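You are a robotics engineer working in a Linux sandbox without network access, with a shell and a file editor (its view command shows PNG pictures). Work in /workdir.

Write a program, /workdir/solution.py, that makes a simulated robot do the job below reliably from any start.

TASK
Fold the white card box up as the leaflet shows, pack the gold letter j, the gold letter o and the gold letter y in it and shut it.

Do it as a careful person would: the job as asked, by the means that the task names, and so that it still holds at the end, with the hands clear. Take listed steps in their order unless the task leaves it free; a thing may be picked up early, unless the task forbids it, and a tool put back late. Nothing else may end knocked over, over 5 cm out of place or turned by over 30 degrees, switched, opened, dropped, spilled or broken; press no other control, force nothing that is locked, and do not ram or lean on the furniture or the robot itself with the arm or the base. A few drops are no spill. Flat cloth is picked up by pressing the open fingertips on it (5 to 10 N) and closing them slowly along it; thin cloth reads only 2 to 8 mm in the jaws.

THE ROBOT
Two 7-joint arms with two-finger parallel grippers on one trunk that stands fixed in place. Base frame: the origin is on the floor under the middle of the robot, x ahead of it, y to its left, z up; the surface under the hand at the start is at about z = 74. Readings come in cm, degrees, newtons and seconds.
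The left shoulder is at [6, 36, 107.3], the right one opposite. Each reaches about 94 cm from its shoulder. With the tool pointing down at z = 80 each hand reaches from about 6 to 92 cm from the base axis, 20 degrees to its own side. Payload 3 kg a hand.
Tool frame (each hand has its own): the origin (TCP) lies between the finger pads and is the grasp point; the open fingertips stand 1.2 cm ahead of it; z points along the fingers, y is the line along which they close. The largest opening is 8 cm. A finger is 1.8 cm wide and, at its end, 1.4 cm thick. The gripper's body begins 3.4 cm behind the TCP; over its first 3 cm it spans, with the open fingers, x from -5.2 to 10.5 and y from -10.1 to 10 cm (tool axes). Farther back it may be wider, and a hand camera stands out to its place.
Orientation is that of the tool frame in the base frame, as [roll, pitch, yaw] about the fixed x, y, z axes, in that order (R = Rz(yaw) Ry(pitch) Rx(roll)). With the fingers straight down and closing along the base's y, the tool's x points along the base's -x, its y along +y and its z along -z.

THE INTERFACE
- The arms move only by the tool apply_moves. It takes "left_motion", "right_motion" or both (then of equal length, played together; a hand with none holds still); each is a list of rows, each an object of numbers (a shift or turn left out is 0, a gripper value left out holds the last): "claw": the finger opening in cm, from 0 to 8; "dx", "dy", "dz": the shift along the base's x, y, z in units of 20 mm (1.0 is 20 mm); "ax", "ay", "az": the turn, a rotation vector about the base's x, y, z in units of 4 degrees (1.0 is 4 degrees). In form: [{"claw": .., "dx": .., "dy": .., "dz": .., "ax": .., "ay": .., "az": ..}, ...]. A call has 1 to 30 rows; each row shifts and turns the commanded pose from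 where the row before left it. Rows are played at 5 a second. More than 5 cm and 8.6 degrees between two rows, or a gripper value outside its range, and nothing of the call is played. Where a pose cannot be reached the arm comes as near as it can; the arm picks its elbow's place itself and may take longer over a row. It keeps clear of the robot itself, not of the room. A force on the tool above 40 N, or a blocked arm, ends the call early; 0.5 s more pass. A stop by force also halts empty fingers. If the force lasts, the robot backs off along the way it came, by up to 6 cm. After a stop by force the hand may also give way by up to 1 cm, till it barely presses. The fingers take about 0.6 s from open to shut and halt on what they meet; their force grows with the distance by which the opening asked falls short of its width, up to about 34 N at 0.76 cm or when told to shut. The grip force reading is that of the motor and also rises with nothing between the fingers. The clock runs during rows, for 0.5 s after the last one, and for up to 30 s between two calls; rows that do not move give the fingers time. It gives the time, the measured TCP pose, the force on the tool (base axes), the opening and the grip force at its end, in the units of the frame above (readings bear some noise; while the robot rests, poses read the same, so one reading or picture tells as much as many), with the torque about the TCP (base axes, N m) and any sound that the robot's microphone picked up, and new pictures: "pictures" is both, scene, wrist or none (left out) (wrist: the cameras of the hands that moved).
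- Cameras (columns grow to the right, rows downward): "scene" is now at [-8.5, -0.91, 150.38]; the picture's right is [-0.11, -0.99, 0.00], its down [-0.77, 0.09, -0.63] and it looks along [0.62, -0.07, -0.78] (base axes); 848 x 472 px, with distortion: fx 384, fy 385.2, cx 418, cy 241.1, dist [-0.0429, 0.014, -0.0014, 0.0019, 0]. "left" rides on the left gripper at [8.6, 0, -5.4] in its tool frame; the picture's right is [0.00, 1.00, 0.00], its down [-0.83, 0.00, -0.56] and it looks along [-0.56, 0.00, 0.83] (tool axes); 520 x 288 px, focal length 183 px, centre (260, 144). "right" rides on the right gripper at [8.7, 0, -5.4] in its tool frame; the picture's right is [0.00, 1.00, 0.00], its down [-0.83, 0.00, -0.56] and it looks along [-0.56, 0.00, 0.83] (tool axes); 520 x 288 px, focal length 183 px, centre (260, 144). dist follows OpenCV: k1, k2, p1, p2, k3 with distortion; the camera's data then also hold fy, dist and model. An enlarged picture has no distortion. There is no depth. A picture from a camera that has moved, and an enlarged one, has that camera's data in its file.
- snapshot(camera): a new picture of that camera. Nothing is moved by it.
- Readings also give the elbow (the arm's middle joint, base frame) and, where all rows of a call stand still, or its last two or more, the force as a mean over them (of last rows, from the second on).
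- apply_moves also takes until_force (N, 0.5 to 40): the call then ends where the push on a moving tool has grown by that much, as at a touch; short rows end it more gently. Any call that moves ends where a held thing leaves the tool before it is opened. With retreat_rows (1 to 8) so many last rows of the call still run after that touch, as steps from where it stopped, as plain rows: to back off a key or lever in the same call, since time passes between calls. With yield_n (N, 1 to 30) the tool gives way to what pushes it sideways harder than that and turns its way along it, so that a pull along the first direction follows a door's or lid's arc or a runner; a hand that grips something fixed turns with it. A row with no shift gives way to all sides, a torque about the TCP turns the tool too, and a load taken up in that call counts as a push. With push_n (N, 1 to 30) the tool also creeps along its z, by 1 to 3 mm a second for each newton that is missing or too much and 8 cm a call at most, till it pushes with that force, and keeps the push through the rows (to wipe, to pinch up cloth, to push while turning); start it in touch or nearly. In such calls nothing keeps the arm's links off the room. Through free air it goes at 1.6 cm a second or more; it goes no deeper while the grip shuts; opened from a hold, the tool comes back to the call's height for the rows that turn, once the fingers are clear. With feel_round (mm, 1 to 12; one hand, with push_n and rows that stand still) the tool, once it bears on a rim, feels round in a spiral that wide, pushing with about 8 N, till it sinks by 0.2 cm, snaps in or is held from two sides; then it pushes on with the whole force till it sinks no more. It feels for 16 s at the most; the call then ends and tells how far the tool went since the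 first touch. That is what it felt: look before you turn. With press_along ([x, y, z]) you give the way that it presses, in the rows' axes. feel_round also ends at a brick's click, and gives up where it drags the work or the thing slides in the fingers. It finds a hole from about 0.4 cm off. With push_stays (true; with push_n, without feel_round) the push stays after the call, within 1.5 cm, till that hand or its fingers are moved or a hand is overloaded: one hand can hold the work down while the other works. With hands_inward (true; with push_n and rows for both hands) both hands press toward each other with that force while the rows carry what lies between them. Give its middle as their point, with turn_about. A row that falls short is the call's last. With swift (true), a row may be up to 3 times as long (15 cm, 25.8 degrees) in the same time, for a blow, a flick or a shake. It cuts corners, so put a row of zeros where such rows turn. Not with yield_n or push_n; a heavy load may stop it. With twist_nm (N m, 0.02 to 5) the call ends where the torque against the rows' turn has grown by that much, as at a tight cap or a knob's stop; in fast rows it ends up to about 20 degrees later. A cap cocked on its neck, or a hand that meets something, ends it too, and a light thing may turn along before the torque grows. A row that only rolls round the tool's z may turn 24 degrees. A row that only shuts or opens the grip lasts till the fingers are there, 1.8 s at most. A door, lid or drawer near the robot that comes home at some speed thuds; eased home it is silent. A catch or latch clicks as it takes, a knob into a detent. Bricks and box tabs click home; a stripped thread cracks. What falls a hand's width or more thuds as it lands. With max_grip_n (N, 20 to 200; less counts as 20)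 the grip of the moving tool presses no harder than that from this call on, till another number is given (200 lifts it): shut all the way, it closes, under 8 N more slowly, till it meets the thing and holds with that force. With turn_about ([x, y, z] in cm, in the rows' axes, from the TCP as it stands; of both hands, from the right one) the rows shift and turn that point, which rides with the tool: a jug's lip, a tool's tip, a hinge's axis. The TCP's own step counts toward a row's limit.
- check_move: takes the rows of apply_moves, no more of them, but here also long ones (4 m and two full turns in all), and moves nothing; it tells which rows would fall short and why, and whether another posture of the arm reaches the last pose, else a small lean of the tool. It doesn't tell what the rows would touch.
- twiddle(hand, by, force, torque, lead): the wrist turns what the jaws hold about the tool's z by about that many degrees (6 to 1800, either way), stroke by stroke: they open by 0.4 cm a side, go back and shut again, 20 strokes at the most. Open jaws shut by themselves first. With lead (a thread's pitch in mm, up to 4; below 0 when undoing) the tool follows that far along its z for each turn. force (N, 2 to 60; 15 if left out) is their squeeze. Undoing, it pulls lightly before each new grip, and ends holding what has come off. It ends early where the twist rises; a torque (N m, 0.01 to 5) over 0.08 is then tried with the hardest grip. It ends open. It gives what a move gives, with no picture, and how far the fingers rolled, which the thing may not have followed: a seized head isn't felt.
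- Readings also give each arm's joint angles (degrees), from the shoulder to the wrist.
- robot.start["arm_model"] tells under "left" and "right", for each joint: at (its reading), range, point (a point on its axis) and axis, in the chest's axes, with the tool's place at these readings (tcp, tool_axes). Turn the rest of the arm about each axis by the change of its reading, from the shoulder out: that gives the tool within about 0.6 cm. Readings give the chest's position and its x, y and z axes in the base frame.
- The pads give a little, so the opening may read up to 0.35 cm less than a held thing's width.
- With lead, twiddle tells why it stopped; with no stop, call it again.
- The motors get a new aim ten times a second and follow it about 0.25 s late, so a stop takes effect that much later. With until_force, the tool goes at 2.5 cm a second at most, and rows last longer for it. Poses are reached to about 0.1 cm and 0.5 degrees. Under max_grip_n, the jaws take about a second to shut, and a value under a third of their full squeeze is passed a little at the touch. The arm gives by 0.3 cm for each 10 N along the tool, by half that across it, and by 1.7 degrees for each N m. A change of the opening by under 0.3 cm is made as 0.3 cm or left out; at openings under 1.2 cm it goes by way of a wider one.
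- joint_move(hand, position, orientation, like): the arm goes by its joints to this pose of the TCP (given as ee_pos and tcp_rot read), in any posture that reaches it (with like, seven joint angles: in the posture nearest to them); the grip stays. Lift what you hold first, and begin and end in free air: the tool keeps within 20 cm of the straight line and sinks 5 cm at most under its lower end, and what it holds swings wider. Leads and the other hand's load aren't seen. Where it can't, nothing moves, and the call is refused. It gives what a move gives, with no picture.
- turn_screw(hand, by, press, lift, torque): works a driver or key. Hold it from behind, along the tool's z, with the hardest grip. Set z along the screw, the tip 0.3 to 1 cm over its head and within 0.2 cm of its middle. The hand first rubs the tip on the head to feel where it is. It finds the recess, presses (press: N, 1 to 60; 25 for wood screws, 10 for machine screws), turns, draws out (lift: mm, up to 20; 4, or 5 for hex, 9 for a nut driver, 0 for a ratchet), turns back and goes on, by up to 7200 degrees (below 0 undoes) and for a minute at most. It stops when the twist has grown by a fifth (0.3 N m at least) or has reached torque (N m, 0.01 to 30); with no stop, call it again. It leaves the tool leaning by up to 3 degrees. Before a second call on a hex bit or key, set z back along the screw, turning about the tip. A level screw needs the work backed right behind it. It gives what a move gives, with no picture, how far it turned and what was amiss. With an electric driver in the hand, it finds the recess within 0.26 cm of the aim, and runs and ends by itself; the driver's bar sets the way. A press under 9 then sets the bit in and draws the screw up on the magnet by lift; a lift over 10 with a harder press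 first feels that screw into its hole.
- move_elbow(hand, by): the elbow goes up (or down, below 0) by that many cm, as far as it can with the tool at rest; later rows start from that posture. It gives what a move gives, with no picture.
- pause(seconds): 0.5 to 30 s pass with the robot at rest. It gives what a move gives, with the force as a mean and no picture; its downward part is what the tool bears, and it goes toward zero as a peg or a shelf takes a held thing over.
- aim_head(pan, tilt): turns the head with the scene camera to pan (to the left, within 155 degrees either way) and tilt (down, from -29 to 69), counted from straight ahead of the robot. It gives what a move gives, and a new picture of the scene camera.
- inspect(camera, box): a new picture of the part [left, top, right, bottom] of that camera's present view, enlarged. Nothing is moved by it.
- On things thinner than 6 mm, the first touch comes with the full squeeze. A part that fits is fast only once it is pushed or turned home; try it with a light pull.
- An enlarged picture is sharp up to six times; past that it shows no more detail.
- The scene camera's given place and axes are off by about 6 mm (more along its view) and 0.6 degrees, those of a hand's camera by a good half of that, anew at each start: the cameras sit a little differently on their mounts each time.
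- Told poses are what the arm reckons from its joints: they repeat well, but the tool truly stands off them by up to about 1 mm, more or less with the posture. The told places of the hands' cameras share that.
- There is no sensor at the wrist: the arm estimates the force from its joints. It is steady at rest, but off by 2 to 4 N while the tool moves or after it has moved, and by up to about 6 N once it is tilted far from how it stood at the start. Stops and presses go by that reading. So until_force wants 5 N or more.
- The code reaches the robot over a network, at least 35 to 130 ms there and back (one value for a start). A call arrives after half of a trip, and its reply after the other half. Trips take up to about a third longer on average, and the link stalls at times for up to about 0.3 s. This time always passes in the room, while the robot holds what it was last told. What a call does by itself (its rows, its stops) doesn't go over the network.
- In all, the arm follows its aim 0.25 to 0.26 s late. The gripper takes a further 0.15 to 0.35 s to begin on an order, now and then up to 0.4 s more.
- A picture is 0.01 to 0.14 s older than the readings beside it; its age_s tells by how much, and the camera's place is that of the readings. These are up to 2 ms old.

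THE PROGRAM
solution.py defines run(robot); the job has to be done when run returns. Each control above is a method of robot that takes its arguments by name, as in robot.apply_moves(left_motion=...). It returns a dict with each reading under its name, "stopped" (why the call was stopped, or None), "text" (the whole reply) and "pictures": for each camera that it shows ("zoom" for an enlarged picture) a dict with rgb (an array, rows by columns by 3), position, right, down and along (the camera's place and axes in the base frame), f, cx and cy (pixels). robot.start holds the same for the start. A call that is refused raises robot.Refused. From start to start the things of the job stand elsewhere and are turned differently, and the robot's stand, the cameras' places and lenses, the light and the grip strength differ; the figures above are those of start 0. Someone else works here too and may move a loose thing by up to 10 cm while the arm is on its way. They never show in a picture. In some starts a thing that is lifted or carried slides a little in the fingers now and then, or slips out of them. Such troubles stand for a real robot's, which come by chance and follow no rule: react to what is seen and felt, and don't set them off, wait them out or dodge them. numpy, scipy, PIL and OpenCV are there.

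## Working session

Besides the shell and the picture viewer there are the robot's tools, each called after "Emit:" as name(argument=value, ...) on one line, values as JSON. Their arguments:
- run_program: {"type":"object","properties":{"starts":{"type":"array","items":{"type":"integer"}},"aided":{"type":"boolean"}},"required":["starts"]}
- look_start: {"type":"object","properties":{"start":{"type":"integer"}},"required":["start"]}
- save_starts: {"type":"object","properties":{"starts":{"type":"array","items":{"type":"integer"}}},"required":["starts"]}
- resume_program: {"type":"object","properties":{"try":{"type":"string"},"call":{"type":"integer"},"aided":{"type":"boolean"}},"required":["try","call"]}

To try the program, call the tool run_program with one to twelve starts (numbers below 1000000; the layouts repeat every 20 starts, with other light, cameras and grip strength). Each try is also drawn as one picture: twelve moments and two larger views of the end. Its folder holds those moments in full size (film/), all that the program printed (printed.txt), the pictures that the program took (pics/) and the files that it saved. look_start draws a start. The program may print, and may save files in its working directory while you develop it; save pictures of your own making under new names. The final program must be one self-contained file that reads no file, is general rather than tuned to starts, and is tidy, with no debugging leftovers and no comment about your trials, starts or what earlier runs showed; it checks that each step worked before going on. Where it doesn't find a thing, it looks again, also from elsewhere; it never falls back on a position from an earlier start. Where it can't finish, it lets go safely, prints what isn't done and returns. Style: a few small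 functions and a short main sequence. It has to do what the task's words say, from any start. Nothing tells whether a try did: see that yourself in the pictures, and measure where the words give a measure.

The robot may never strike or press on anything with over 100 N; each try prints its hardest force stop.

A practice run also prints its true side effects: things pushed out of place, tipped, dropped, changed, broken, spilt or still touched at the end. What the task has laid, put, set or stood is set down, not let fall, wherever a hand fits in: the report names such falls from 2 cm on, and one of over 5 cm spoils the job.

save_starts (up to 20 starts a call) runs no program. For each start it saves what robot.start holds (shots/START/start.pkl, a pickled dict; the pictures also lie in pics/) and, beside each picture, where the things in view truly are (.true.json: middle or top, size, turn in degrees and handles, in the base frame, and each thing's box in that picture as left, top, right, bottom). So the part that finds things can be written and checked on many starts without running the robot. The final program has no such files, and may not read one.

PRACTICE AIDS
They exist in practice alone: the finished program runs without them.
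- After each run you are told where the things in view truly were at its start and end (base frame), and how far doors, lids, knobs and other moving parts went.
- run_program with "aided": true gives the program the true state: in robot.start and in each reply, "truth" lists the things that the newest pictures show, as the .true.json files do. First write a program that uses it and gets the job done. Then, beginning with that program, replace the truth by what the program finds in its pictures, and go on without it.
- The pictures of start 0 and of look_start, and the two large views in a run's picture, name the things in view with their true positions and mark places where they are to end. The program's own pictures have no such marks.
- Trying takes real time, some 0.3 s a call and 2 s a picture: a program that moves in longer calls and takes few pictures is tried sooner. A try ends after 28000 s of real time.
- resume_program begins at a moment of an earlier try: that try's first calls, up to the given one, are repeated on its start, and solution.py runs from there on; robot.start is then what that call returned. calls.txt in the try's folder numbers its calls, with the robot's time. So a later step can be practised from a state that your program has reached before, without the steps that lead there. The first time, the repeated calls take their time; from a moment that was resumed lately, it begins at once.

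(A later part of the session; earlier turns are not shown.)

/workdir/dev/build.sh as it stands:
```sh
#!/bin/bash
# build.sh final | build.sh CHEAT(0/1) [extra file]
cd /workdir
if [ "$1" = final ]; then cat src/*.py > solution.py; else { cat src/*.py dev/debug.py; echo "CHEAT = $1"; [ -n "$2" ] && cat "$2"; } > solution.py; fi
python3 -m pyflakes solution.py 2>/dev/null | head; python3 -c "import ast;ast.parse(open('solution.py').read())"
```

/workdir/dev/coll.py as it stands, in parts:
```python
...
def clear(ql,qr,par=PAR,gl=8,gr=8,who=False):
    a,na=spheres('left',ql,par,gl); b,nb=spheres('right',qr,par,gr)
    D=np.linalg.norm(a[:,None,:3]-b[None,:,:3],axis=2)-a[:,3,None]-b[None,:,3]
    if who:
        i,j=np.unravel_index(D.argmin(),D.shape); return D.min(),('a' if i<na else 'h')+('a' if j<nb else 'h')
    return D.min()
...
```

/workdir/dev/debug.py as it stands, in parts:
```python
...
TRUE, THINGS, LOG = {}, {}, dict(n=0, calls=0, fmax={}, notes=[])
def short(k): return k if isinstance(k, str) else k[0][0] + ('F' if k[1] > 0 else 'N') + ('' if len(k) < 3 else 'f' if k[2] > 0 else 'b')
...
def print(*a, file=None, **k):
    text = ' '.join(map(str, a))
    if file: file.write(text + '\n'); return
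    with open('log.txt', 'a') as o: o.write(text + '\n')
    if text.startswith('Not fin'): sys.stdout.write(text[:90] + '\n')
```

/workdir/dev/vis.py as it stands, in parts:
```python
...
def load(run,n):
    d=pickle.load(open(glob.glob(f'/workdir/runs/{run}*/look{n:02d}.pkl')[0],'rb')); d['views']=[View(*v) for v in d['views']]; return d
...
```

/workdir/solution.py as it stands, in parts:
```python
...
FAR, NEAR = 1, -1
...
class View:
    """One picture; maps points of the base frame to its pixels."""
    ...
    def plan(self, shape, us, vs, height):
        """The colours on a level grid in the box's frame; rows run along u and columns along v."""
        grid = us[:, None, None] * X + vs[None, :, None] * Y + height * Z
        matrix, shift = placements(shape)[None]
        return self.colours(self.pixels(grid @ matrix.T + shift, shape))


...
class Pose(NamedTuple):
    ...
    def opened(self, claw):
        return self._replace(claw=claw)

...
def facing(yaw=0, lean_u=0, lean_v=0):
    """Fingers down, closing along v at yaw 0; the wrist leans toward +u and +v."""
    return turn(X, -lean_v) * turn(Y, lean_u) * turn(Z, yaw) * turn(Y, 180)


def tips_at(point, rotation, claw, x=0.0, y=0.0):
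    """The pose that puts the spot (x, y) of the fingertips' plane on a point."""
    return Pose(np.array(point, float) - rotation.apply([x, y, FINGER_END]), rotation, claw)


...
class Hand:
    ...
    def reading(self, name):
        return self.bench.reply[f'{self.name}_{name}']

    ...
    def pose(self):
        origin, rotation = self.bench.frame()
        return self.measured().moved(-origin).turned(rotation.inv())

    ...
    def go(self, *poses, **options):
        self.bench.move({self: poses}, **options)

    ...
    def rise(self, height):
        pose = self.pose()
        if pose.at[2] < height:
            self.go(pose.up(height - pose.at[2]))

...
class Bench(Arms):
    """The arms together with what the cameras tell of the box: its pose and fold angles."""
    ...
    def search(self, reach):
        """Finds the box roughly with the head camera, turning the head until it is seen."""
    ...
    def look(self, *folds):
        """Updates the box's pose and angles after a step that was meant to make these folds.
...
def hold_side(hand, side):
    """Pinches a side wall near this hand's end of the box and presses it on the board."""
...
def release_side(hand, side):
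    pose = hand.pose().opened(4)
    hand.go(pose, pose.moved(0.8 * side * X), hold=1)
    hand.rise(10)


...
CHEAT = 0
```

```bash
cd /workdir; cat src/f_fold.py
```

```text
# ---------------------------------------------------------------- walls

def pin(hand, u, v, rotation):
    """Holds the blank down with the open fingertips."""
    pose = tips_at([u, v, 2 * HALF_CARD], rotation, 8, x=FINGER_HALF)
    hand.go(pose.up(7))
    hand.touch_down(pose, below=0.9)
    hand.press(25)


def peel(hand, hinge, out, length, rotation, start, end):
    """Lifts a panel by friction: a fingertip pushes lightly on its edge and follows its arc."""
    def at(offset):
        return shut_tips_at(hinge + offset, rotation, -out, -Z)

    beside = at((length + 0.7) * out)
    hand.go(beside.up(7))
    board = max(hand.touch_down(beside, above=2) + 0.06, -0.6)
    if board > 0.35:
        raise Trouble('something is in the way beside the edge')
    edge = length * swing(out, Z, start)
    touching = at(edge @ out * out + board * Z)
    hand.go(beside.up(board))
    for force in (7, 5):
        hand.go(touching.moved(-0.8 * out), step=0.1, until_force=force)
        early = (hand.pose().at - touching.at) @ out
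        if early < 0.22:
            break
    error = early * out + (board - edge[2]) * Z
    hand.go(*[at(error + (length - 0.2) * swing(out, Z, a)) for a in np.linspace(start, end, end // 6 + 1)],
            step=0.6, hold=1)
    hand.go(at((length + 1) * swing(out, Z, end)), at((length + 1) * (out + Z)), step=2)


def pull_closer(bench, distance):
    """Draws the blank toward the robot by its far edge, to make room in front of the leaflet."""
    hand = bench.right
    behind = tips_at([14.7, -3, 0], facing(0, -17), 8, x=FINGER_HALF)
    hand.go(behind.up(7))
    behind = behind.up(hand.touch_down(behind) + 0.04)
    end = behind.moved(-distance * X)
    hand.go(behind, end.moved(-0.7 * X), end, end.up(2), step=0.4)
    bench.slid(-distance * X)


def lift_side(bench, side):
    if side == FAR:
        pin(bench.left, -8, 5.5, facing(-90, 0, 20))
    else:
        bench.right.go(Pose(np.array([-11, -8, 14]), facing(20, 12), 0))
        pin(bench.left, 3.5, 6, facing(-110, 0, 15))
    peel(bench.right, np.array([side * SIDE_U, 3, 0]), side * X, SIDE, facing(15, -6 * side), bench.angle(('side', side)), 60)


def stand_side(bench, side):
    """Folds a lifted side far past upright and holds it there, so that it springs back to upright."""
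    def rotation(angle):
        return facing(10, side * (angle / 20 - 7), -8)

    def under(u, z, angle):
        return shut_tips_at(np.array([side * u, 2, z]), rotation(angle), -side * X, -Z)

    def behind(angle):
        return against(np.array([side * SIDE_U, 2, HALF_CARD]), side * X, Z, angle, 3.8, rotation(angle))

    hand = bench.right
    pin(bench.left, 0, 17, facing(-90, 0, 18))
    hand.go(under(14.6, 10, 0), under(14.6, 1.3, 0))
    hand.go(under(13.4, 1.4, 0), under(12.7, 2.4, 20), under(11.4, 3.6, 40), under(10.1, 4.2, 60),
            *map(behind, (95, 110, 125, 135)), behind(147).up(-0.4), step=0.7, hold=3)
    bench.wait(6)
    hand.go(behind(120), behind(95).up(0.5), under(10.5, 7.5, 50), step=1.5)


def across(hand, lean_u=0):
    """Fingers closing along u, with the wrist leaning away from the other hand."""
    return facing(-90, lean_u, 22) if hand.end == FRONT else facing(90, lean_u, -12)


def hold_side(hand, side):
    """Pinches a side wall near this hand's end of the box and presses it on the board."""
    pose = Pose(np.array([side * SIDE_U, hand.end * 4.5, 4.2]), across(hand), 4)
    outside = pose.moved(0.8 * side * X)
    hand.go(outside.up(6), outside)
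    hand.pinch(pose, 'the side wall')
    hand.press(18)


def release_side(hand, side):
    pose = hand.pose().opened(4)
    hand.go(pose, pose.moved(0.8 * side * X), hold=1)
    hand.rise(10)


def fold_ear(bench, side, end):
    folder, holder = bench.hands[::end]

    def behind(angle):
        return against(np.array([side * SIDE_U, end * EAR_V, 3.7]), end * Y, -side * X, angle, 3.9,
                       across(folder, -8 * side))

    hold_side(holder, side)
    folder.go(behind(-18).up(5), behind(-18))
    folder.go(*map(behind, np.linspace(-5, 150, 10)), step=1, hold=4)
    bench.wait(4)
    folder.go(*map(behind, (110, 80, 60)), behind(60).up(5), step=2)
    release_side(holder, side)


def lift_inner_wall(bench):
    """Peels the inner wall up, at a place where no letter lies in the fingers' way."""
    from_gold = clearance(gold_map(bench, overlook(bench, *OVER_BOARD[0])))
    u = max((1.5, -1.5, 4.8, -4.8),
            key=lambda u: min(from_gold(np.array([(u + du, v) for du in (-1, 1) for v in (20, 21.5, 23)])), 1.5))
    side, length = int(np.sign(u)), 5.8 if abs(u) > TAB_U else 5.45
    hold_side(bench.right, side)
    peel(bench.left, np.array([u, 13.8, 0]), Y, length, facing(-15, 0, -4), bench.angle('front', 'rim', 'inner'), 84)
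    release_side(bench.right, side)


def raise_front_wall(bench):
    """Pushes the inner wall upright, pinches it and carries the front wall up by it."""
    def at(v, z):
        return Pose(np.array([0, v, z]), facing(), 4)

    def carried(angle):
        return at(WALL_V, 4.3).moved(WALL * swing(Y, Z, angle)).opened(0)

    hand = bench.left
    hold_side(bench.right, FAR)
    hand.go(at(17.6, 9))
    hand.go(at(17.6, 3.4), at(16.6, 3.4), at(14.8, 5), at(12.4, 5), at(12.4, 4.3), carried(0).opened(1.5), step=1)
    hand.pinch(carried(0), 'the inner wall')
    hand.go(*map(carried, np.linspace(10, 88, 8)), step=0.7, hold=12)
    hand.go(*map(carried, (75, 60, 52)), carried(52).opened(3), step=1, hold=1)
    hand.rise(14)
    release_side(bench.right, FAR)


def lock_front_wall(bench):
    """Rolls the inner wall over with the open fingers, then squeezes it till its tabs click home."""
    def at(v, z, lean, gap):
        return tips_at([-4.2, v, z], facing(0, 0, lean), gap, y=gap / 2)

    hand = bench.left
    hold_side(bench.right, FAR)
    hand.go(at(22.5, 12, 28, 4.8), at(22.5, 4.6, 28, 4.8))
    hand.go(at(19, 4.6, 28, 4.8), at(14, 3.7, 38, 4.8), at(11, 3.4, 40, 4.8), at(8.45, 3.6, 40, 4.8), step=1, hold=3)
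    hand.go(at(8.45, 3.2, 30, 4.5), at(8.45, 3, 20, 4.2), at(8.45, 2.8, 10, 3.8), at(8.45, 2.4, 5, 3.2), step=1, hold=3)
    hand.go(at(8.45, 1.3, 4, 3.2), at(8.4, 1.3, 4, 2.2), step=1, hold=3)
    for squeeze in (at(8.35, 1.3, 4, 1.6), at(8.35, 1.4, -3, 1), at(8.45, 1.5, -10, 1.1)):
        hand.go(squeeze.opened(0), step=1, hold=3)
    hand.go(squeeze.opened(2.5), at(8.3, 3, 0, 0.9).opened(2.5), hold=1)
    hand.rise(10)
    release_side(bench.right, FAR)


# ---------------------------------------------------------------- lid

def hold_front(hand):
    pose = Pose(np.array([-4.2, 7.85, 4.2]), facing(-180, -12), 3)
    hand.go(pose.up(6), pose)
    hand.pinch(pose, 'the front wall', least=0.5)
    return pose.opened(0)


def release_front(hand):
    hand.go(hand.pose().opened(3), hold=2)
    hand.rise(10)


def move_box(bench, yaw, shift=np.zeros(3)):
    """Takes the box by its front wall, turns it to a yaw and slides it over the board."""
    change = yaw - bench.shape['yaw']
    if abs(change) > 2 or np.linalg.norm(shift) > 1:
        held = hold_front(bench.left)
        bench.left.go(*[held.turned(turn(Z, share * change)).moved(share * shift) for share in np.linspace(0, 1, 6)],
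                      step=0.5, hold=1)
        bench.slid(shift, change)
        release_front(bench.left)
        bench.look()


def toward_shoulder(bench, point, reach):
    """The level shift that brings a point within this reach of the left shoulder."""
    origin, rotation = bench.frame()
    way = (rotation.inv().apply(LEFT_SHOULDER - origin) - point) * [1, 1, 0]
    return way * max(1 - reach / np.linalg.norm(way), 0)


def press_front(hand):
    """Presses on the front wall's top from outside, leaving room for the lid."""
    pose = tips_at([0, 7.8, 5.7], facing(-90, 0, 48), 8, x=FINGER_HALF)
    hand.go(pose.up(4))
    hand.touch_down(pose, above=0.8, below=1)
    hand.press(15)


def lid_axes(bench):
    """The middle of the lid's hinge, the direction along the lid, and that of its inner face."""
    hinge = BACK_HINGE + WALL * swing(-Y, Z, bench.angle('back'))
    slope = bench.angle('back', 'lid')
    return hinge, swing(-Y, Z, slope), swing(Z, Y, slope)


def on_flap(hinge, slope, claw=0):
    """Fingers on both faces of the flap, when it rises at this slope from its hinge."""
    return Pose(hinge + 5 * X + 2.9 * swing(-Y, Z, slope), facing(0, 0, slope - 90), claw)


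def carrying_lid(angle, slope):
    """The flap's pinch with the back wall and the lid raised in line to an angle."""
    return on_flap(BACK_HINGE + (WALL + LID - min(angle / 120, 0.25)) * swing(-Y, Z, angle), slope)


def pinch_flap(hand, hinge, slope):
    pose = on_flap(hinge, slope, 7)
    hand.go(pose.back(6).up(6), pose.back(6))
    hand.go(pose, step=1.5)
    hand.pinch(pose, 'the flap')


def release_flap(hand, pose):
    hand.go(pose, pose.opened(7), step=2, hold=1)
    hand.go(pose.opened(7).back(7))


def take_flap(bench):
    """Pinches the flap; where it lies too low for that, the left hand tilts the box to offer it."""
    hinge, along, _ = lid_axes(bench)
    hinge, slope = hinge + LID * along, bench.angle('back', 'lid', 'flap')
    held = hold_front(bench.left)
    if slope < 20:
        pivot, tilt = 8.3 * Y, turn(X, -12)
        hinge = pivot + tilt.apply(hinge - pivot)
        bench.left.go(held.turned(turn(X, -6), pivot), held.turned(tilt, pivot), step=0.7)
        pinch_flap(bench.right, hinge, 32)
        bench.move({bench.left: [held], bench.right: [carrying_lid(20, 36)]}, step=0.4)
    else:
        pinch_flap(bench.right, hinge, max(slope + 5, 32))
    bench.left.press(18)


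def raise_lid(bench):
    def carried(angle):
        return carrying_lid(angle, min(angle + 12, 90))

    take_flap(bench)
    bench.right.go(*map(carried, np.linspace(30, 98, 13)), step=2, hold=12)
    bench.right.go(*map(carried, np.linspace(98, 58, 6)), step=2)
    release_flap(bench.right, carried(58))
    release_front(bench.left)


def yaw_for_wing(bench, side):
    """The yaw nearest to the box's own at which the right arm can get round a wing of the lid."""
    limit = ((59.5 if side == FAR else 55) - bench.shape['x']) / 0.62
    return side * min(side * bench.shape['yaw'], side * limit)


def fold_wing(bench, side):
    """Takes a wing of the raised lid between the fingers and turns it about its hinge."""
    hinge, along, inward = lid_axes(bench)

    def on_wing(angle, claw=0):
        out = swing(side * X, inward, angle)
        x, z = swing(-out, along, 26), -swing(along, out, 26)
        return Pose(hinge + side * LID_U * X + 11.5 * along + 2.8 * out,
                    Rotation.from_matrix(np.c_[x, np.cross(z, x), z]), claw)

    hand = bench.right
    hold_front(bench.left)
    bench.left.press(18)
    around = on_wing(35, 8).moved(-1.3 * swing(inward, -side * X, 35))
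    hand.go(on_wing(80, 8).moved(7 * along).up(3), around.moved(7 * along))
    hand.go(around, on_wing(35, 5), step=1.5)
    hand.pinch(on_wing(35), 'the wing')
    hand.go(*map(on_wing, np.linspace(45, 103, 7)), step=1, hold=8)
    hand.go(on_wing(90), on_wing(75), on_wing(70, 4), step=2, hold=1)
    hand.go(on_wing(80, 4).moved(7 * along).up(3), step=2)
    release_front(bench.left)


def fold_flap(bench):
    take_flap(bench)
    bench.right.go(*[carrying_lid(*pair) for pair in ((28, 52), (15, 70), (12, 90), (12, 110), (12, 127))],
                   step=1, hold=15)
    release_flap(bench.right, carrying_lid(12, 85))
    release_front(bench.left)


def crease_wing(bench, side):
    """One finger holds the lid on the board while the other sweeps the wing down onto it."""
    def at(inset, slope, gap, lean):
        spot = BACK_HINGE + side * (LID_U - inset) * X + 16 * swing(-Y, Z, slope) + HALF_CARD * Z
        return tips_at(spot, facing(90, -side * lean, slope / 3), gap, y=side * (gap / 2 + FINGER_THICK))

    hand = bench.right
    hold_front(bench.left)
    bench.left.press(18)
    slopes = np.linspace(bench.angle('back', 'lid') + 8, 0, 5)
    hand.go(at(5, slopes[0], 8, 6).up(8), *[at(5, slope, 8, 6).up(0.8) for slope in slopes], step=2)
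    depth = hand.touch_down(at(6.2, 0, 8, 6)) - 0.55
    for stage in (((7, 12), (6, 17), (5, 20)), ((4, 20), (3, 20), (2.4, 20))):
        hand.go(*[at(6.2, 0, *pair).up(depth) for pair in stage], step=0.25, hold=2)
    bench.wait(5)
    hand.go(at(6.2, 0, 2.4, 20).up(0.6), at(6.2, 0, 5, 20).up(0.6), at(5, 0, 8, 10).up(0.6), step=1, hold=1)
    hand.rise(12)
    release_front(bench.left)


def raise_folded_lid(bench):
    def carried(angle):
        return carrying_lid(angle, min(angle + 64, 140))

    hinge, along, _ = lid_axes(bench)
    press_front(bench.left)
    pinch_flap(bench.right, hinge + LID * along, bench.angle('back', 'lid', 'flap') + 4)
    bench.right.go(*map(carried, np.linspace(bench.angle('back', 'lid') + 8, 92, 12)), step=2, hold=20)
    bench.right.go(carried(75), carried(65), step=2)
    release_flap(bench.right, carried(55))


def behind_lid(opening):
    """Open fingertips on the lid's back, near its hinge, when it stands open by this angle."""
    spot = LID_HINGE + 3.5 * swing(Y, Z, opening) + HALF_CARD * swing(Z, -Y, opening)
    return tips_at(spot, facing(90, 0, -45), 8, x=-FINGER_HALF if opening > 45 else FINGER_HALF)


def swing_lid_over(hand):
    """Reaches under the raised lid, pushes it upright and then tips it over the box."""
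    def at(point):
        return tips_at(point, facing(90, 0, -45), 8, x=-FINGER_HALF)

    hand.go(at([0, -38, 20]), at([0, -36, 10]), at([0, -26, 7]))
    hand.go(*[at(-WALL_V * Y + 17.6 * swing(-Y, Z, angle)) for angle in np.linspace(26, 90, 9)], step=1.5)
    hand.go(at([0, -8.3, 7.3]), step=1, hold=10)
    hand.go(*map(behind_lid, (90, 75, 60, 50, 42, 33)), step=0.4, hold=2)


def shut_lid(bench):
    """The right hand lowers the lid while the left one steers the flap in; then it is pressed home."""
    left, right = bench.hands

    def on_flap_face(opening, angle, radius=3.6):
        along = swing(Y, Z, opening)
        return against(LID_HINGE + LID * along, along, swing(-Z, Y, opening), angle, radius, across(left)).opened(8)

    def above(v, z, lean=22):
        return tips_at([0, v, z], facing(-90, 0, lean), 8, x=FINGER_HALF)

    press_front(left)
    swing_lid_over(right)
    left.go(above(8.3, 6.3, 48), above(13, 7, 48), above(13, 14, 30))
    right.go(behind_lid(24), step=0.3)
    left.go(*[on_flap_face(24, angle) for angle in (40, 60, 75, 90, 100, 108)], step=0.8, hold=1)
    bench.move({left: [on_flap_face(18, 108), on_flap_face(13, 104, 2.5)],
                right: [behind_lid(18), behind_lid(13)]}, step=0.4, hold=1)
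    left.go(above(10, 7), above(10, 11), above(5.5, 11))
    left.go(above(5.5, 5.2), step=0.3, until_force=15)
    right.rise(13)
```

```bash
cd /workdir; cat src/g_pack.py src/h_main.py
```

```text
# ---------------------------------------------------------------- letters

class Letter(NamedTuple):
    """Centre lines of the strokes; grasps as (x, y, closing direction, width); (u, v, yaw) in the box."""
    strokes: list
    grasps: list
    slot: tuple


STROKE, LETTER_HEIGHT = 1.43, 1.6
LETTERS = {
    'j': Letter([[(1.52, 2.63), (1.52, -1.1), (1.28, -1.85), (0.73, -2.45), (0, -2.63), (-0.72, -2.45),
                  (-1.22, -1.95), (-1.53, -1.17)]],
                [(1.52, 0.9, 0, STROKE), (0.5, 0.04, 70, 7.0)], (-2.0, 3.5, -90)),
    'o': Letter([[(1.71 * np.cos(a), 2.63 * np.sin(a)) for a in np.linspace(0, 2 * np.pi, 25)]],
                [(0, 0, 0, 4.85), (0, 0, 90, 6.7)], (-1.4, -3.7, 90)),
    'y': Letter([[(0, -2.63), (0, 0)], [(-1.72, 2.6), (0, 0), (1.72, 2.6)]],
                [(0, -1.7, 0, STROKE), (0.86, 0, 72, 6.95), (-0.86, 0, 108, 6.95)], (4.5, -0.3, 0)),
}
PLAN_CELL = 0.13
PLAN_U, PLAN_V = np.arange(-30, 36, PLAN_CELL), np.arange(-12, 50, PLAN_CELL)
OVER_BOARD = [(2, 25, 26, -10), (-10, 30, 26, -10), (8, 18, 26, -20)]
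OVER_BOX = [(0, 4, 20, 0)]
HAND_OUTLINE = np.array([(x, y, 0) for x in (-2.5, 2.5) for y in (-10.2, -5, 5, 10.2)]
                        + [(-5.2, -3, 0), (-5.2, 3, 0), (10.8, -1.4, 0), (10.8, 1.4, 0)])


def gold_map(bench, view):
    """Where, in plan, the picture is gold both at a letter's foot and at its top."""
    gold = True
    for height in (0, LETTER_HEIGHT):
        _, green, blue = view.plan(bench.shape, PLAN_U, PLAN_V, height) / bench.white[:, None, None]
        gold = gold & (blue < 0.42 * green)
    return gold


def white_map(bench, view):
    """Where, in plan, white things stand: the box, the leaflet and the like."""
    red, green, _ = view.plan(bench.shape, PLAN_U, PLAN_V, 0) / bench.white[:, None, None]
    tint = cv2.blur(np.nan_to_num(np.log(red / green), nan=1.0), (5, 5))
    return cv2.morphologyEx(np.uint8((tint > -0.05) & (tint < 0.11)), cv2.MORPH_OPEN, np.ones((13, 13))) > 0


def clearance(occupied):
    """A function that gives the least distance of points from the occupied cells; below 0 within them."""
    outside, inside = (cv2.distanceTransform(np.uint8(mask), cv2.DIST_L2, 3) for mask in (~occupied, occupied))
    distance = (np.minimum(outside, 100) - inside) * PLAN_CELL
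    return lambda points: map_coordinates(distance, ((points[:, :2] - [PLAN_U[0], PLAN_V[0]]) / PLAN_CELL).T,
                                          order=1, mode='nearest').min()


def find_letter(bench, view, name):
    """The (u, v, yaw) at which the letter's shape covers gold and little gold lies round it, or None."""
    gold = gold_map(bench, view)
    radius = int(3.9 / PLAN_CELL)
    disc = cv2.getStructuringElement(cv2.MORPH_ELLIPSE, (2 * radius + 1,) * 2)
    rows, columns = np.nonzero(cv2.erode(np.uint8(gold), np.ones((5, 5))))
    if not len(rows):
        return None
    area = np.pad(np.float32(gold), 2 * radius)[rows.min():rows.max() + 4 * radius, columns.min():columns.max() + 4 * radius]
    results = []
    for yaw in range(0, 360, 3):
        shape = np.zeros_like(disc)
        for stroke in LETTERS[name].strokes:
            line = np.array(stroke) @ turn(Z, yaw).as_matrix()[1::-1, :2].T / PLAN_CELL + radius
            cv2.polylines(shape, [np.int32(16 * line)], False, 1, round(STROKE / PLAN_CELL), shift=4)
        pattern = (2.0 * shape - disc) / shape.sum()
        _, score, _, (column, row) = cv2.minMaxLoc(cv2.matchTemplate(area, np.float32(pattern), cv2.TM_CCORR))
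        results.append((score, PLAN_U[0] + (rows.min() + row - radius) * PLAN_CELL,
                        PLAN_V[0] + (columns.min() + column - radius) * PLAN_CELL, yaw))
    score, *spot = max(results)
    return spot if score > 0.6 else None


def grasp_pose(spot, grasp, flip, height):
    """The hand on a letter that lies at spot, with its fingertips at this height and a little open."""
    u, v, yaw = spot
    x, y, direction, width = grasp
    return tips_at(np.array([u, v, height]) + turn(Z, yaw).apply([x, y, 0]),
                   facing(yaw + direction + 90 + flip), min(width + 1.6, 8))


def hand_yaw(pose):
    """The left hand's yaw, counted within the range through which its wrist can roll."""
    x, y, _ = pose.facing.apply(-X)
    return (np.degrees(np.arctan2(y, x)) + 305) % 360 - 305


def choose_grasp(name, spot, gold, white):
    """The (grasp, flip) that leaves the most room round the fingers and the hand; narrow ones first."""
    from_gold, from_white = clearance(gold), clearance(white)

    def merit(choice):
        pose = grasp_pose(spot, *choice, 0)
        fingers = [(x, s * (pose.claw / 2 + y), 0) for x in (-FINGER_HALF, FINGER_HALF)
                   for y in (0, FINGER_THICK) for s in (-1, 1)]
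        return (min(from_white(pose.at + pose.facing.apply(HAND_OUTLINE)), 3)
                + 10 * min(from_gold(pose.at + pose.facing.apply(fingers)), 0.3)
                - 0.2 * choice[0][3] - 0.2 * max(abs(hand_yaw(pose) + 120) - 120, 0) - 0.002 * abs(hand_yaw(pose) + 90))

    return max(((grasp, flip) for grasp in LETTERS[name].grasps for flip in (0, 180)), key=merit)


def halfway(point, start, end):
    """An upright pose at a point, through which the left wrist rolls the right way from start to end."""
    return Pose(np.array(point, float), facing((hand_yaw(start) + hand_yaw(end)) / 2))


def leaning(bench, pose):
    """The pose, with the wrist leaning toward the left shoulder where the arm cannot reach it upright."""
    return pose.turned(turn(np.cross(Z, toward_shoulder(bench, pose.at, 78.3)), 3.3), pose.at)


def picture_from(bench, *way):
    """The left hand's view at the end of a way."""
    bench.left.go(*way, hold=2, pictures='wrist')
    return bench.views()[0]


def overlook(bench, u, v, height, lean):
    pose = Pose(np.array([u, v, height]), facing(-90, 0, lean), 8)
    return picture_from(bench, halfway([u / 2, v, 20], bench.left.pose(), pose), pose)


def seek_letter(bench, name, lookouts):
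    """Looks down from one place after another; returns the letter's spot and the view that shows it."""
    for lookout in lookouts:
        view = overlook(bench, *lookout)
        spot = find_letter(bench, view, name)
        if spot:
            return spot, view
    raise Trouble(f'the letter {name} is nowhere to be seen')


def pick_letter(bench, name, spot, view):
    """Grips a letter after a second look from close by; returns the pose, the letter's spot and its width."""
    hand = bench.left
    grasp, flip = choose_grasp(name, spot, gold_map(bench, view), white_map(bench, view))
    hover = grasp_pose(spot, grasp, flip, 9).opened(8)
    view = picture_from(bench, halfway([0, 20, 18], hand.pose(), hover),
                        hover._replace(at=np.array([min(hover.at[0], 3), hover.at[1], 14])), leaning(bench, hover))
    seen = find_letter(bench, view, name)
    if not seen or np.hypot(seen[0] - spot[0], seen[1] - spot[1]) > 1.5:
        raise Trouble('it is not where it was')
    upright = min((grasp_pose(seen, grasp, flip, 0.7) for flip in (0, 180)),
                  key=lambda pose: abs(hand_yaw(pose) - hand_yaw(hover)))
    pose = leaning(bench, upright)
    hand.go(pose.up(1.8), hold=1)
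    hand.go(pose, step=0.5, until_force=8)
    if hand.pose().at[2] > pose.at[2] + 0.4:
        raise Trouble('the hand met something on its way down')
    hand.pinch(pose, 'it', least=grasp[3] - 0.9, max_grip_n=20)
    return upright.opened(0), seen, grasp[3]


def lay_letter(bench, name, held, spot, width):
    """Carries a letter low over the board, lifts it over the front wall and lays it in its place."""
    hand = bench.left
    u, v, yaw = LETTERS[name].slot
    moved = held.moved([u - spot[0], v - spot[1], 0.55])
    options = [moved.turned(turn(Z, yaw + flip - spot[2]), np.array([u, v, 0])) for flip in (0, 180)]
    place = options[0] if -215 < hand_yaw(options[0]) < 10 else options[1]
    low = held.up(2.3)
    gate = low._replace(at=np.array([0, 16, low.at[2]]))
    hand.go(leaning(bench, low), low.moved(min(3 - low.at[0], 0) * X), gate, gate.up(4.5),
            halfway([0, 11, gate.at[2] + 4.5], held, place), place.up(6.3), step=2)
    if hand.reading('finger_gap') < width - 0.9:
        raise Trouble('it slipped out of the fingers')
    hand.go(place.up(2))
    hand.go(place, step=0.5, until_force=8)
    hand.go(hand.pose().opened(min(width + 0.8, 8)), hold=2, max_grip_n=200)
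    hand.rise(11)


def pack(bench, name):
    """Puts a letter in the box, and tries again until the camera sees it lie there."""
    spot, view = seek_letter(bench, name, OVER_BOARD)
    for _ in range(2 * TRIES):
        try:
            lay_letter(bench, name, *pick_letter(bench, name, spot, view))
        except Trouble as trouble:
            print(f'While packing the letter {name}: {trouble}')
            bench.left.back_off()
        spot, view = seek_letter(bench, name, OVER_BOX + OVER_BOARD)
        if abs(spot[0]) < SIDE_U and abs(spot[1]) < WALL_V:
            return
    raise Trouble(f'could not pack the letter {name}')


# ---------------------------------------------------------------- the job

OPEN_LID = {'back': 34, 'lid': 5}


def fold(bench, action, angles, slack, *args, also=()):
    """Repeats an action until the cameras see its hinges at these angles, short by slack at most."""
    what = action.__name__.replace('_', ' ')
    for _ in range(TRIES):
        try:
            action(bench, *args)
        except Trouble as trouble:
            print(f'While trying to {what}: {trouble}')
            bench.let_go()
        bench.look(*also, angles)
        if bench.angle(*angles) >= sum(angles.values()) - slack:
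            return
    raise Trouble(f'could not {what}')


def fold_walls(bench):
    pull_closer(bench, np.clip(bench.shape['x'] - 49, 1.5, 5))
    bench.look()
    for side in (FAR, NEAR):
        fold(bench, lift_side, {('side', side): 28}, 9, side)
    for side in (NEAR, FAR):
        fold(bench, stand_side, {('side', side): 85}, 7, side)
    for side in (NEAR, FAR):
        for end in (FRONT, BACK):
            fold(bench, fold_ear, {('ear', side, end): 88}, 9, side, end)
    fold(bench, lift_inner_wall, {'front': 0, 'rim': 28, 'inner': 5}, 12)
    fold(bench, raise_front_wall, {'front': 45, 'rim': 32, 'inner': 3}, 30)
    fold(bench, lock_front_wall, {'front': 90, 'rim': 80, 'inner': 100}, 40)


def fold_lid(bench):
    move_box(bench, yaw_for_wing(bench, FAR))
    yaw = bench.shape['yaw']
    fold(bench, raise_lid, OPEN_LID, 14)
    for side in (FAR, NEAR):
        move_box(bench, yaw_for_wing(bench, side))
        fold(bench, fold_wing, {('wing', side): 54}, 15, side, also=[OPEN_LID])
    bench.get_ready()
    bench.park()
    move_box(bench, min(yaw, bench.shape['yaw']), toward_shoulder(bench, np.zeros(3), 75))
    fold(bench, fold_flap, {'flap': 63}, 18, also=[OPEN_LID])
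    for side in (FAR, NEAR):
        fold(bench, crease_wing, {('wing', side): 87}, 8, side, also=[OPEN_LID])
    fold(bench, raise_folded_lid, OPEN_LID, 14)


def run(robot):
    bench = Bench(robot)
    try:
        bench.survey()
        fold_walls(bench)
        fold_lid(bench)
        for name in LETTERS:
            pack(bench, name)
        bench.look(OPEN_LID)
        fold(bench, shut_lid, {'back': 88, 'lid': 94}, 7)
    except (Trouble, robot.Refused) as trouble:
        print(f'Not finished: {trouble}')
        bench.let_go()
```

```bash
cd /workdir; cat dev/debug.py; cat dev/log.py; cat dev/ev.py; ls runs | tail -12; ls runs/064_start20
```

```text
# ================= dev only
import pickle, time, os, sys, inspect as _inspect
NAMES = {'front wall': 'front', 'wall top': 'rim', 'inner wall': 'inner', 'back wall': 'back', 'lid': 'lid', 'lid flap': 'flap'}
for _w, _s in (('left', 1), ('right', -1)):
    NAMES.update({f'{_w} side': ('side', _s), f'{_w} lid wing': ('wing', _s), f'{_w} front ear': ('ear', _s, 1), f'{_w} back ear': ('ear', _s, -1)})
TRUE, THINGS, LOG = {}, {}, dict(n=0, calls=0, fmax={}, notes=[])
def short(k): return k if isinstance(k, str) else k[0][0] + ('F' if k[1] > 0 else 'N') + ('' if len(k) < 3 else 'f' if k[2] > 0 else 'b')
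def note_truth(reply):
    for t in reply.get('truth') or []:
        THINGS[t['name']] = t
        if t['name'] == 'white card box': TRUE.update(x=t['centre'][0], y=t['centre'][1], z=75.2, yaw=t['yaw'] % 360 - 180)
        elif t['name'][15:] in NAMES and t['name'].startswith('white card box'): TRUE[NAMES[t['name'][15:]]] = t['now']
class Spy:
    def __init__(s, robot): s.robot = robot; s.start = robot.start; s.Refused = robot.Refused; note_truth(s.start)
    def __getattr__(s, k):
        f = getattr(s.robot, k)
        def call(**kw):
            r = f(**kw); LOG['calls'] += 1; note_truth(r)
            fr = [x for x in _inspect.stack(0) if x.function not in ('call', 'move', 'go', '_move', 'touch_down', 'press', 'pinch', 'rise', 'wait')]
            tag = f'{fr[0].function}:{fr[0].lineno}'
            if k == 'apply_moves':
                for h in ('left', 'right'):
                    F = np.linalg.norm(r[h + '_contact_force'])
                    if h + '_motion' in kw and 'push_n' not in kw and F > LOG['fmax'].get(h, (12,))[0]: LOG['fmax'][h] = (round(F), tag)
                for l in r['text'].split('\n'):
                    if 'out of reach' in l: LOG['notes'].append(tag + ' ' + l[:5] + ' ' + l[l.find('can:') + 4:][:110])
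                    if l.startswith('heard'): LOG['notes'].append(tag + ' ' + l)
                if r['stopped'] and 'as was asked' not in r['stopped']: LOG['notes'].append(tag + ' ' + r['stopped'][:62])
                with open('trace.txt', 'a') as o:
                    print(LOG['calls'], tag, *[f"{h[0]} {np.round(r[h+'_ee_pos'],2)} F{np.round(r[h+'_contact_force']).astype(int)} g{r[h+'_finger_gap']} q{np.round(r[h+'_joint angles']).astype(int)}" for h in ('left', 'right') if h + '_motion' in kw], file=o)
            return r
        return call
_init, _look, _survey, _fit = Arms.__init__, Bench.look, Bench.survey, fit
def _i(s, robot): _init(s, Spy(robot))
Arms.__init__ = _i
def report(s, tag, prior, folds, views):
    LOG['n'] += 1; hinges = [k for f in folds for k in f]
    pickle.dump(dict(tag=tag, prior=prior, hinges=hinges, folds=folds, views=[(v.camera, v.picture) for v in views], true=dict(TRUE), shape=dict(s.shape)), open('look%02d.pkl' % LOG['n'], 'wb'))
    line = f"{LOG['calls']} t{s.reply['clock']:.0f} {tag} a{s.agreed:.0f}"
    if TRUE:
        d = turn(Z, -prior['yaw']).apply([TRUE['x'] - prior['x'], TRUE['y'] - prior['y'], 0])
        line += ' ' + ' '.join(f'{short(k)}={TRUE.get(k, 0):.0f}' for k in hinges) + f" mv {d[0]:.1f},{d[1]:.1f},{TRUE['yaw'] - prior['yaw']:.0f} err " + ' '.join('%.2f' % (s.shape[k] - TRUE[k]) for k in ('x', 'y')) + ' %.1f' % (s.shape['yaw'] - TRUE['yaw'])
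        if not CHEAT: line += ' ' + ' '.join(f'{short(k)}:{s.shape.get(k, 0):.0f}/{TRUE[k]:.0f}' for k in PANELS if k in TRUE and abs(s.shape.get(k, 0) - TRUE[k]) > 5)
    else: line += ' ' + ' '.join(f'{short(k)}~{s.shape.get(k, 0):.0f}' for k in hinges) + ' @%.1f,%.1f,%.1f' % tuple(s.shape[k] for k in ('x', 'y', 'yaw'))
    print(line, *[f'{h[0]}F{f}@{t}' for h, (f, t) in LOG['fmax'].items()], *LOG['notes'], flush=True); LOG['fmax'].clear(); LOG['notes'].clear()
    if CHEAT and TRUE:
        s.shape.update({k: v for k, v in TRUE.items() if k in PANELS})
        if max(abs(s.shape[k] - TRUE[k]) for k in 'xy') > .15 or abs(s.shape['yaw'] - TRUE['yaw']) > .9: s.shape.update({k: TRUE[k] for k in ('x', 'y', 'yaw')})
def _l(s, *hinges):
    prior = dict(s.shape); tag = ([x.frame.f_locals['action'].__name__ for x in _inspect.stack(0) if 'action' in x.frame.f_locals] + ['look'])[0]
    r = _look(s, *hinges); report(s, tag, prior, hinges, s.views()); return r
Bench.look = _l
def _f(views, shape, *a, **k):
    if len(views) > 3: LOG['cal'] = (views, dict(shape))
    return _fit(views, shape, *a, **k)
fit = _f
def _s(s):
    r = _survey(s); report(s, 'survey z%.2f' % s.shape['z'], LOG['cal'][1], [], LOG['cal'][0]); return r
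Bench.survey = _s

_spot = find_letter
def find_letter(bench, view, name):
    spot = _spot(bench, view, name); LOG['n'] += 1
    pickle.dump(dict(name=name, view=(view.camera, view.picture), shape=dict(bench.shape), white=bench.white, things=dict(THINGS)), open('letter%02d.pkl' % LOG['n'], 'wb'))
    t = THINGS.get('gold letter ' + name); o, R = bench.frame()
    tr = '' if not t else 'true %.1f,%.1f,%.1f,%.0f t%d' % (*R.inv().apply(np.array(t['centre']) - o), (t['yaw'] - bench.shape['yaw']) % 360, t['tilt'])
    print(LOG['calls'], name, spot and '%.1f,%.1f,%d' % tuple(spot), tr, 'yaw%.0f' % hand_yaw(bench.left.pose()), *[f'{h[0]}F{f}@{t}' for h, (f, t) in LOG['fmax'].items()], *LOG['notes'], flush=True); LOG['fmax'].clear(); LOG['notes'].clear()
    return spot

_search = Bench.search
def _se(s, reach):
    _search(s, reach); LOG['n'] += 1; v, = s.views()
    pickle.dump(dict(view=(v.camera, v.picture), shape=dict(s.shape), true=dict(TRUE)), open('search%02d.pkl' % LOG['n'], 'wb'))
    LOG['notes'].append('search' + (' %.1f,%.1f,%.0f' % tuple(s.shape[k] - TRUE[k] for k in ('x', 'y', 'yaw')) if TRUE else ''))
Bench.search = _se

def print(*a, file=None, **k):
    text = ' '.join(map(str, a))
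    if file: file.write(text + '\n'); return
    with open('log.txt', 'a') as o: o.write(text + '\n')
    if text.startswith('Not fin'): sys.stdout.write(text[:90] + '\n')
# log.py RUN [all|start..]: compact view of the logs; ordinary looks are reduced to their angles
import sys,glob,re
for d in sorted(glob.glob(f'/workdir/runs/{sys.argv[1]}_*'),key=lambda d:int(re.findall(r'start(\d+)',d)[0])):
    st=re.findall(r'start(\d+)',d)[0]
    sel=[a for a in sys.argv[2:] if a.isdigit()]
    if sel and st not in sel: continue
    out=[]
    try: L=open(d+'/log.txt').read().splitlines()
    except OSError: print(st,'no log'); continue
    if 'all' in sys.argv: print(st,*L,sep='\n'); continue
    for l in L:
        l=re.sub(r'\S+ stopped in row \d+ \((\w)\w+ hand\): the held thing.{0,22}','',l); l=re.sub(r'heard: ?',' ',l)
        l=re.sub(r'(\w+:\d+) (l|r)\w+ +row \d+ \(row \d+: (?:the arm )?([^;]*); short by ([\d.]+) cm and ([\d.]+) degrees\)?',r'[\1 \2 \3 \4/\5]',l)
        l=re.sub(r'stopped in row.*?passed its( limit at \d+ N)?( \(the readings.*one)?',r'STOP\1',l); l=re.sub(r'(rim|inner):-?\d+/-?\d+','',l)
        m=re.match(r'(\d+) t(\d+) (\w+)( z\S+)? a\d+ (.*?) ?mv (\S+),(\S+),(\S+) err (\S+) (\S+) (\S+)(.*)',l)
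        if m:
            s='/'.join(re.findall(r'=(-?\d+)',m[5])) or m[3][:4]+(m[4] or '')
            if m[3]!='survey' and (max(abs(float(m[6])),abs(float(m[7])))>.7 or abs(float(m[8]))>2): s+=f'(mv {m[6]},{m[7]},{m[8]})'
            if max(abs(float(m[9])),abs(float(m[10])))>.25 or abs(float(m[11]))>1: s+=f'(ERR {m[9]},{m[10]},{m[11]})'
            rest=m[12] if m[3]!='survey' else re.sub(r'search \S+','',m[12])
            rest=re.sub(r'[lr]F1\d@\S+','',rest); rest=re.sub(r'\b\w+:(-?\d+)/(-?\d+)',lambda x:x[0] if abs(int(x[1])-int(x[2]))>(14 if 'flap' in x[0] else 9) else '',rest)
            rest=re.sub(r'lock_front_wall:\d+ +click.*?(?=\[|$| [lr]F)','C ',rest); rest=' '.join(rest.split())
            out.append(s+(f' <{m[1]} {m[3][:9]} {rest}>' if rest.strip('C ') else rest.strip()))
        else: out.append('{'+' '.join(l.split())+'}')
    print(f'== {st}:',*out)
# replays the looks of runs without truth: ev.py RUNPREFIX...
from vis import *
import os
EXP=dict(lift_inner_wall=(0,28,5),raise_front_wall=(45,32,3),lock_front_wall=(90,80,100),raise_lid=(35,5),raise_folded_lid=(28,5),shut_lid=(88,94))
def replay(folder,quiet=False):
    shape=None; out=[]
    for f in sorted(glob.glob(folder+'/look*.pkl')):
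        d=pickle.load(open(f,'rb')); V=[View(*v) for v in d['views']]; T=d['true']; t=time.time()
        if len(V)>3:
            mounts={(h,i):.3 for h in('left','right') for i in range(6)}
            shape=fit(V,{k:v for k,v in d['prior'].items() if k not in mounts},{'x':2,'y':2,'yaw':2,**mounts},(2,1.2,.8,.4,.25,.2))
            if not quiet: print('  mounts',np.round([shape[k] for k in mounts],2))
        else:
            if shape is None: shape=d['prior']
            shape=track(V,{**shape,**{k:d['prior'][k] for k in('x','y','yaw')}},d.get('folds') or ([OPEN_LID] if d['tag'] in('fold_flap','crease_wing','fold_wing') else [])+([dict(zip(d['hinges'],EXP.get(d['tag'],[90])))] if d['hinges'] else []))
        m=agreement(V,shape); T=T or d['shape']
        e=[shape[k]-T[k] for k in('x','y','yaw')]
        print(f[-6:-4],d['tag'][:16].ljust(16),'%5.2f %5.2f %4.1f'%tuple(e),'%d'%m,*[f'{short(k)}:{shape.get(k,0):.0f}/{T.get(k,0):.0f}' for k in PANELS if k in d['hinges'] or abs(shape.get(k,0)-T.get(k,0))>5],'%.1fs'%(time.time()-t))
if __name__=='__main__':
    for r in sys.argv[1:]:
        for folder in sorted(glob.glob(f'/workdir/runs/{r}*')): print(folder[14:]); replay(folder)
060_start0
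061_start12
062_start12
063_start10
063_start12
063_start20
064_start10
064_start12
064_start15
064_start20
064_start3
064_start9
calls.txt
film
film.png
log.txt
look03.pkl
look04.pkl
look05.pkl
look06.pkl
look07.pkl
look08.pkl
look09.pkl
look10.pkl
look11.pkl
look12.pkl
look13.pkl
look14.pkl
look15.pkl
look16.pkl
look17.pkl
look18.pkl
pics
printed.txt
search01.pkl
search02.pkl
solution.py
trace.txt
```

```bash
cd /workdir; python3 dev/log.py 064 all 20 | tail -60
```

```text
20
12 t33 survey z75.15 a228  mv 0.2,-0.9,0 err -0.07 -0.02 0.2  search -0.0,0.8,-0 search -0.2,0.9,-0
18 t51 look a232  mv 0.2,-0.0,-0 err -0.15 0.05 0.4 
32 t81 lift_side a232 sF=26 mv 0.0,-0.1,-0 err -0.10 0.04 0.5 
47 t112 lift_side a251 sN=28 mv 0.1,-0.0,1 err -0.08 0.01 -0.3 
58 t143 stand_side a251 sN=84 mv 0.5,-0.1,0 err -0.10 0.06 0.5  rF14@stand_side:576
69 t173 stand_side a235 sF=85 mv -0.1,-0.1,-0 err 0.07 -0.19 -0.4 eFf:1/-7 rF16@stand_side:576
81 t202 fold_ear a260 eNf=88 mv 0.2,0.1,0 err -0.05 0.07 -0.3 
93 t230 fold_ear a277 eNb=88 mv 0.2,-0.1,0 err -0.01 0.04 -0.3 
105 t261 fold_ear a305 eFf=86 mv 0.2,-0.1,0 err -0.07 0.04 0.2 
117 t289 fold_ear a328 eFb=86 mv 0.1,-0.0,-0 err -0.04 0.03 0.3 
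133 t324 lift_inner_wall a345 front=-0 rim=9 inner=27 mv 0.2,-0.2,1 err -0.05 0.14 -0.1 rim:29/9 inner:6/27
146 t357 raise_front_wall a390 front=44 rim=11 inner=22 mv 0.2,-0.3,0 err -0.06 0.08 0.2 rim:33/11 inner:2/22
165 t395 lock_front_wall a305 front=52 rim=31 inner=71 mv -0.0,0.0,-0 err -0.05 0.19 0.1 rim:47/31 inner:58/71 lock_front_wall:656 stopped in row 10 (left hand): the held thing left the tool; t lock_front_wall:657 stopped in row 6 (left hand): the held thing left the tool; th
182 t430 lock_front_wall a345 front=52 rim=33 inner=71 mv 0.0,0.0,-0 err -0.02 0.05 -0.2 rim:51/33 inner:57/71
200 t467 lock_front_wall a345 front=52 rim=33 inner=72 mv 0.2,0.2,0 err -0.00 0.14 -0.1 rim:44/33 inner:59/72 lock_front_wall:657 stopped in row 6 (left hand): the held thing left the tool; th
218 t503 lock_front_wall a346 front=52 rim=34 inner=72 mv 0.3,-0.0,0 err -0.07 0.16 -0.5 rim:40/34 inner:57/72 lock_front_wall:657 stopped in row 6 (left hand): the held thing left the tool; th
Not finished: could not lock front wall
```

```bash
cd /workdir; cat dev/vis.py | head -30; cat > dev/res.py <<'EOF'
# res.py RUNFOLDER CALL [CHEAT] < body : builds solution.py that resumes with the bench state of that call
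import sys,glob,pickle,re,subprocess,textwrap,numpy as np
sys.path.insert(0,'/workdir/dev')
d='/workdir/runs/'+sys.argv[1]; call=int(sys.argv[2]); cheat=sys.argv[3] if len(sys.argv)>3 else '0'
lines=[l for l in open(d+'/log.txt') if re.match(r'\d+ t\d+ ',l)]
looks=sorted(glob.glob(d+'/look*.pkl'))
i=max(k for k,l in enumerate(lines) if int(l.split()[0])<=call)
P=pickle.load(open(looks[i],'rb')); agreed=float(re.search(r' a(-?\d+)',lines[i])[1])
if 'white' in P: white=P['white']
else:
    import vis
    S=pickle.load(open(looks[0],'rb')); v=[vis.View(*v) for v in S['views'] if v[0]=='left'][0]
    white=np.median(v.plan(S['shape'],np.arange(-6,7),np.arange(-6,7),0),axis=(1,2))
body=sys.stdin.read()
open('/tmp/extra.py','w').write(f'''
def show(bench, tag, *keys):
    bench.reply = {{**bench.reply}}
    r = bench.robot.snapshot(camera='scene')
    h = bench.left
    print(LOG['calls'], tag, *[f'{{short(k)}}={{TRUE.get(k, 0):.0f}}' for k in keys], 'L', np.round(h.pose().at, 2), np.round(h.reading('contact_force')).astype(int), 'g', h.reading('finger_gap'), h.reading('grasp_force'), *LOG['notes']); LOG['notes'].clear()
def run(robot):
    bench = Bench(robot); LOG['calls'] = {call}
    bench.shape = { {k:round(float(v),3) for k,v in P['shape'].items()} !r}
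    bench.white = np.array({list(map(float,white))}); bench.agreed = {agreed}
    try:
{textwrap.indent(body,' '*8)}
    except (Trouble, robot.Refused) as trouble:
        print(f'Not finished: {{trouble}}')
''')
subprocess.run(['/workdir/dev/build.sh',cheat,'/tmp/extra.py']); print(lines[i][:80])
EOF
sed -i 's/true=dict(TRUE), shape=dict(s.shape)), open(.look/true=dict(TRUE), shape=dict(s.shape), white=s.white), open('"'"'look/' dev/debug.py; grep -n "look%02d" dev/debug.py | cut -c1-260
sed -i "s/ g{r\[h+'_finger_gap'\]} q/ g{r[h+'_finger_gap']}\/{r[h+'_grasp_force']} q/" dev/debug.py
python3 dev/res.py 064_start20 146 <<'EOF'
def at(v, z, lean, gap):
    return tips_at([-4.2, v, z], facing(0, 0, lean), gap, y=gap / 2)
K = ('front', 'rim', 'inner')
hand = bench.left
hold_side(bench.right, FAR)
hand.go(at(22.5, 12, 28, 4.8), at(22.5, 4.6, 28, 4.8))
hand.go(at(19, 4.6, 28, 4.8), at(14, 3.7, 38, 4.8), at(11, 3.4, 40, 4.8), at(8.45, 3.6, 40, 4.8), step=1, hold=3)
show(bench, 'swept', *K)
hand.go(at(8.45, 3.2, 30, 4.5), at(8.45, 3, 20, 4.2), at(8.45, 2.8, 10, 3.8), at(8.45, 2.4, 5, 3.2), step=1, hold=3)
show(bench, 'up', *K)
hand.go(at(8.45, 1.3, 4, 3.2), step=1, hold=3)
show(bench, 'down', *K)
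hand.go(at(8.45, 1.0, 0, 3.2), step=.3, hold=3)
show(bench, 'palm1.0', *K)
hand.go(at(8.45, 0.7, 0, 3.2), step=.3, hold=10)
show(bench, 'palm0.7', *K)
hand.go(at(8.45, 1.3, 4, 3.2), at(8.4, 1.3, 4, 2.2), step=1, hold=3)
show(bench, '2.2', *K)
for squeeze in (at(8.35, 1.3, 4, 1.6), at(8.35, 1.4, -3, 1), at(8.45, 1.5, -10, 1.1)):
    hand.go(squeeze.opened(0), step=1, hold=3)
    show(bench, 'sq', *K)
hand.go(at(8.35, 1.3, 0, 1.0).opened(1.3), step=.5, hold=3)
show(bench, 'loose', *K)
hand.go(at(8.35, 0.7, 0, 1.0).opened(1.3), step=.2, hold=3)
show(bench, 'palm', *K)
hand.go(at(8.35, 0.7, 0, 1.0).opened(0), step=.2, hold=5)
show(bench, 'palm shut', *K)
hand.go(at(8.35, 1.3, 0, 1.0).opened(2.5), at(8.3, 3, 0, 0.9).opened(2.5), hold=1)
hand.rise(10)
release_side(bench.right, FAR)
bench.look({'front': 90, 'rim': 80, 'inner': 100})
EOF
```

```text
import pickle,glob,sys,time,json
exec(''.join(open(f).read() for f in sorted(glob.glob('/workdir/src/*.py'))))
def short(k): return k if isinstance(k, str) else k[0][0] + ('F' if k[1] > 0 else 'N') + ('' if len(k) < 3 else 'f' if k[2] > 0 else 'b')
def load(run,n):
    d=pickle.load(open(glob.glob(f'/workdir/runs/{run}*/look{n:02d}.pkl')[0],'rb')); d['views']=[View(*v) for v in d['views']]; return d
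def overlay(view,shape,k=3,half=(24,24),span=.25,mid=(0,-7,2)):
    im=cv2.resize(view.picture['rgb'][...,::-1],None,fx=k,fy=k,interpolation=cv2.INTER_CUBIC)
    px=view.pixels(rims(view,placements(shape))[0],shape); found,across,vis,ok=match_edges(view,shape,span)
    for p,f,v,o in zip(px,found,vis,ok):
        if v: cv2.circle(im,tuple(np.round((p+.5)*k-.5).astype(int)),1,(0,200,0) if o else (0,0,255),-1)
    x0=int(np.clip(np.median(px[:,0])-110,0,300)); y0=int(np.clip(px[:,1].min()-8,0,88))
    return im[y0*k:(y0+200)*k,x0*k:(x0+220)*k]
if __name__=='__main__':
    ims=[]
    for n in sys.argv[3:]:
        d=load(sys.argv[1],int(n)); sh={**d['shape'],**d['true']} if sys.argv[2]=='t' else d['shape']
        ims.append(np.vstack([overlay(v,sh,2) for v in d['views'][-2:]]))
    cv2.imwrite('/tmp/m.png',np.hstack(ims))
40:    pickle.dump(dict(tag=tag, prior=prior, hinges=hinges, folds=folds, views=[(v.camera, v.picture) for v in views], true=dict(TRUE), shape=dict(s.shape), white=s.white), open('look%02d.pkl' % LOG['n'], 'wb'))
146 t357 raise_front_wall a390 front=44 rim=11 inner=22 mv 0.2,-0.3,0 err -0.06 
```

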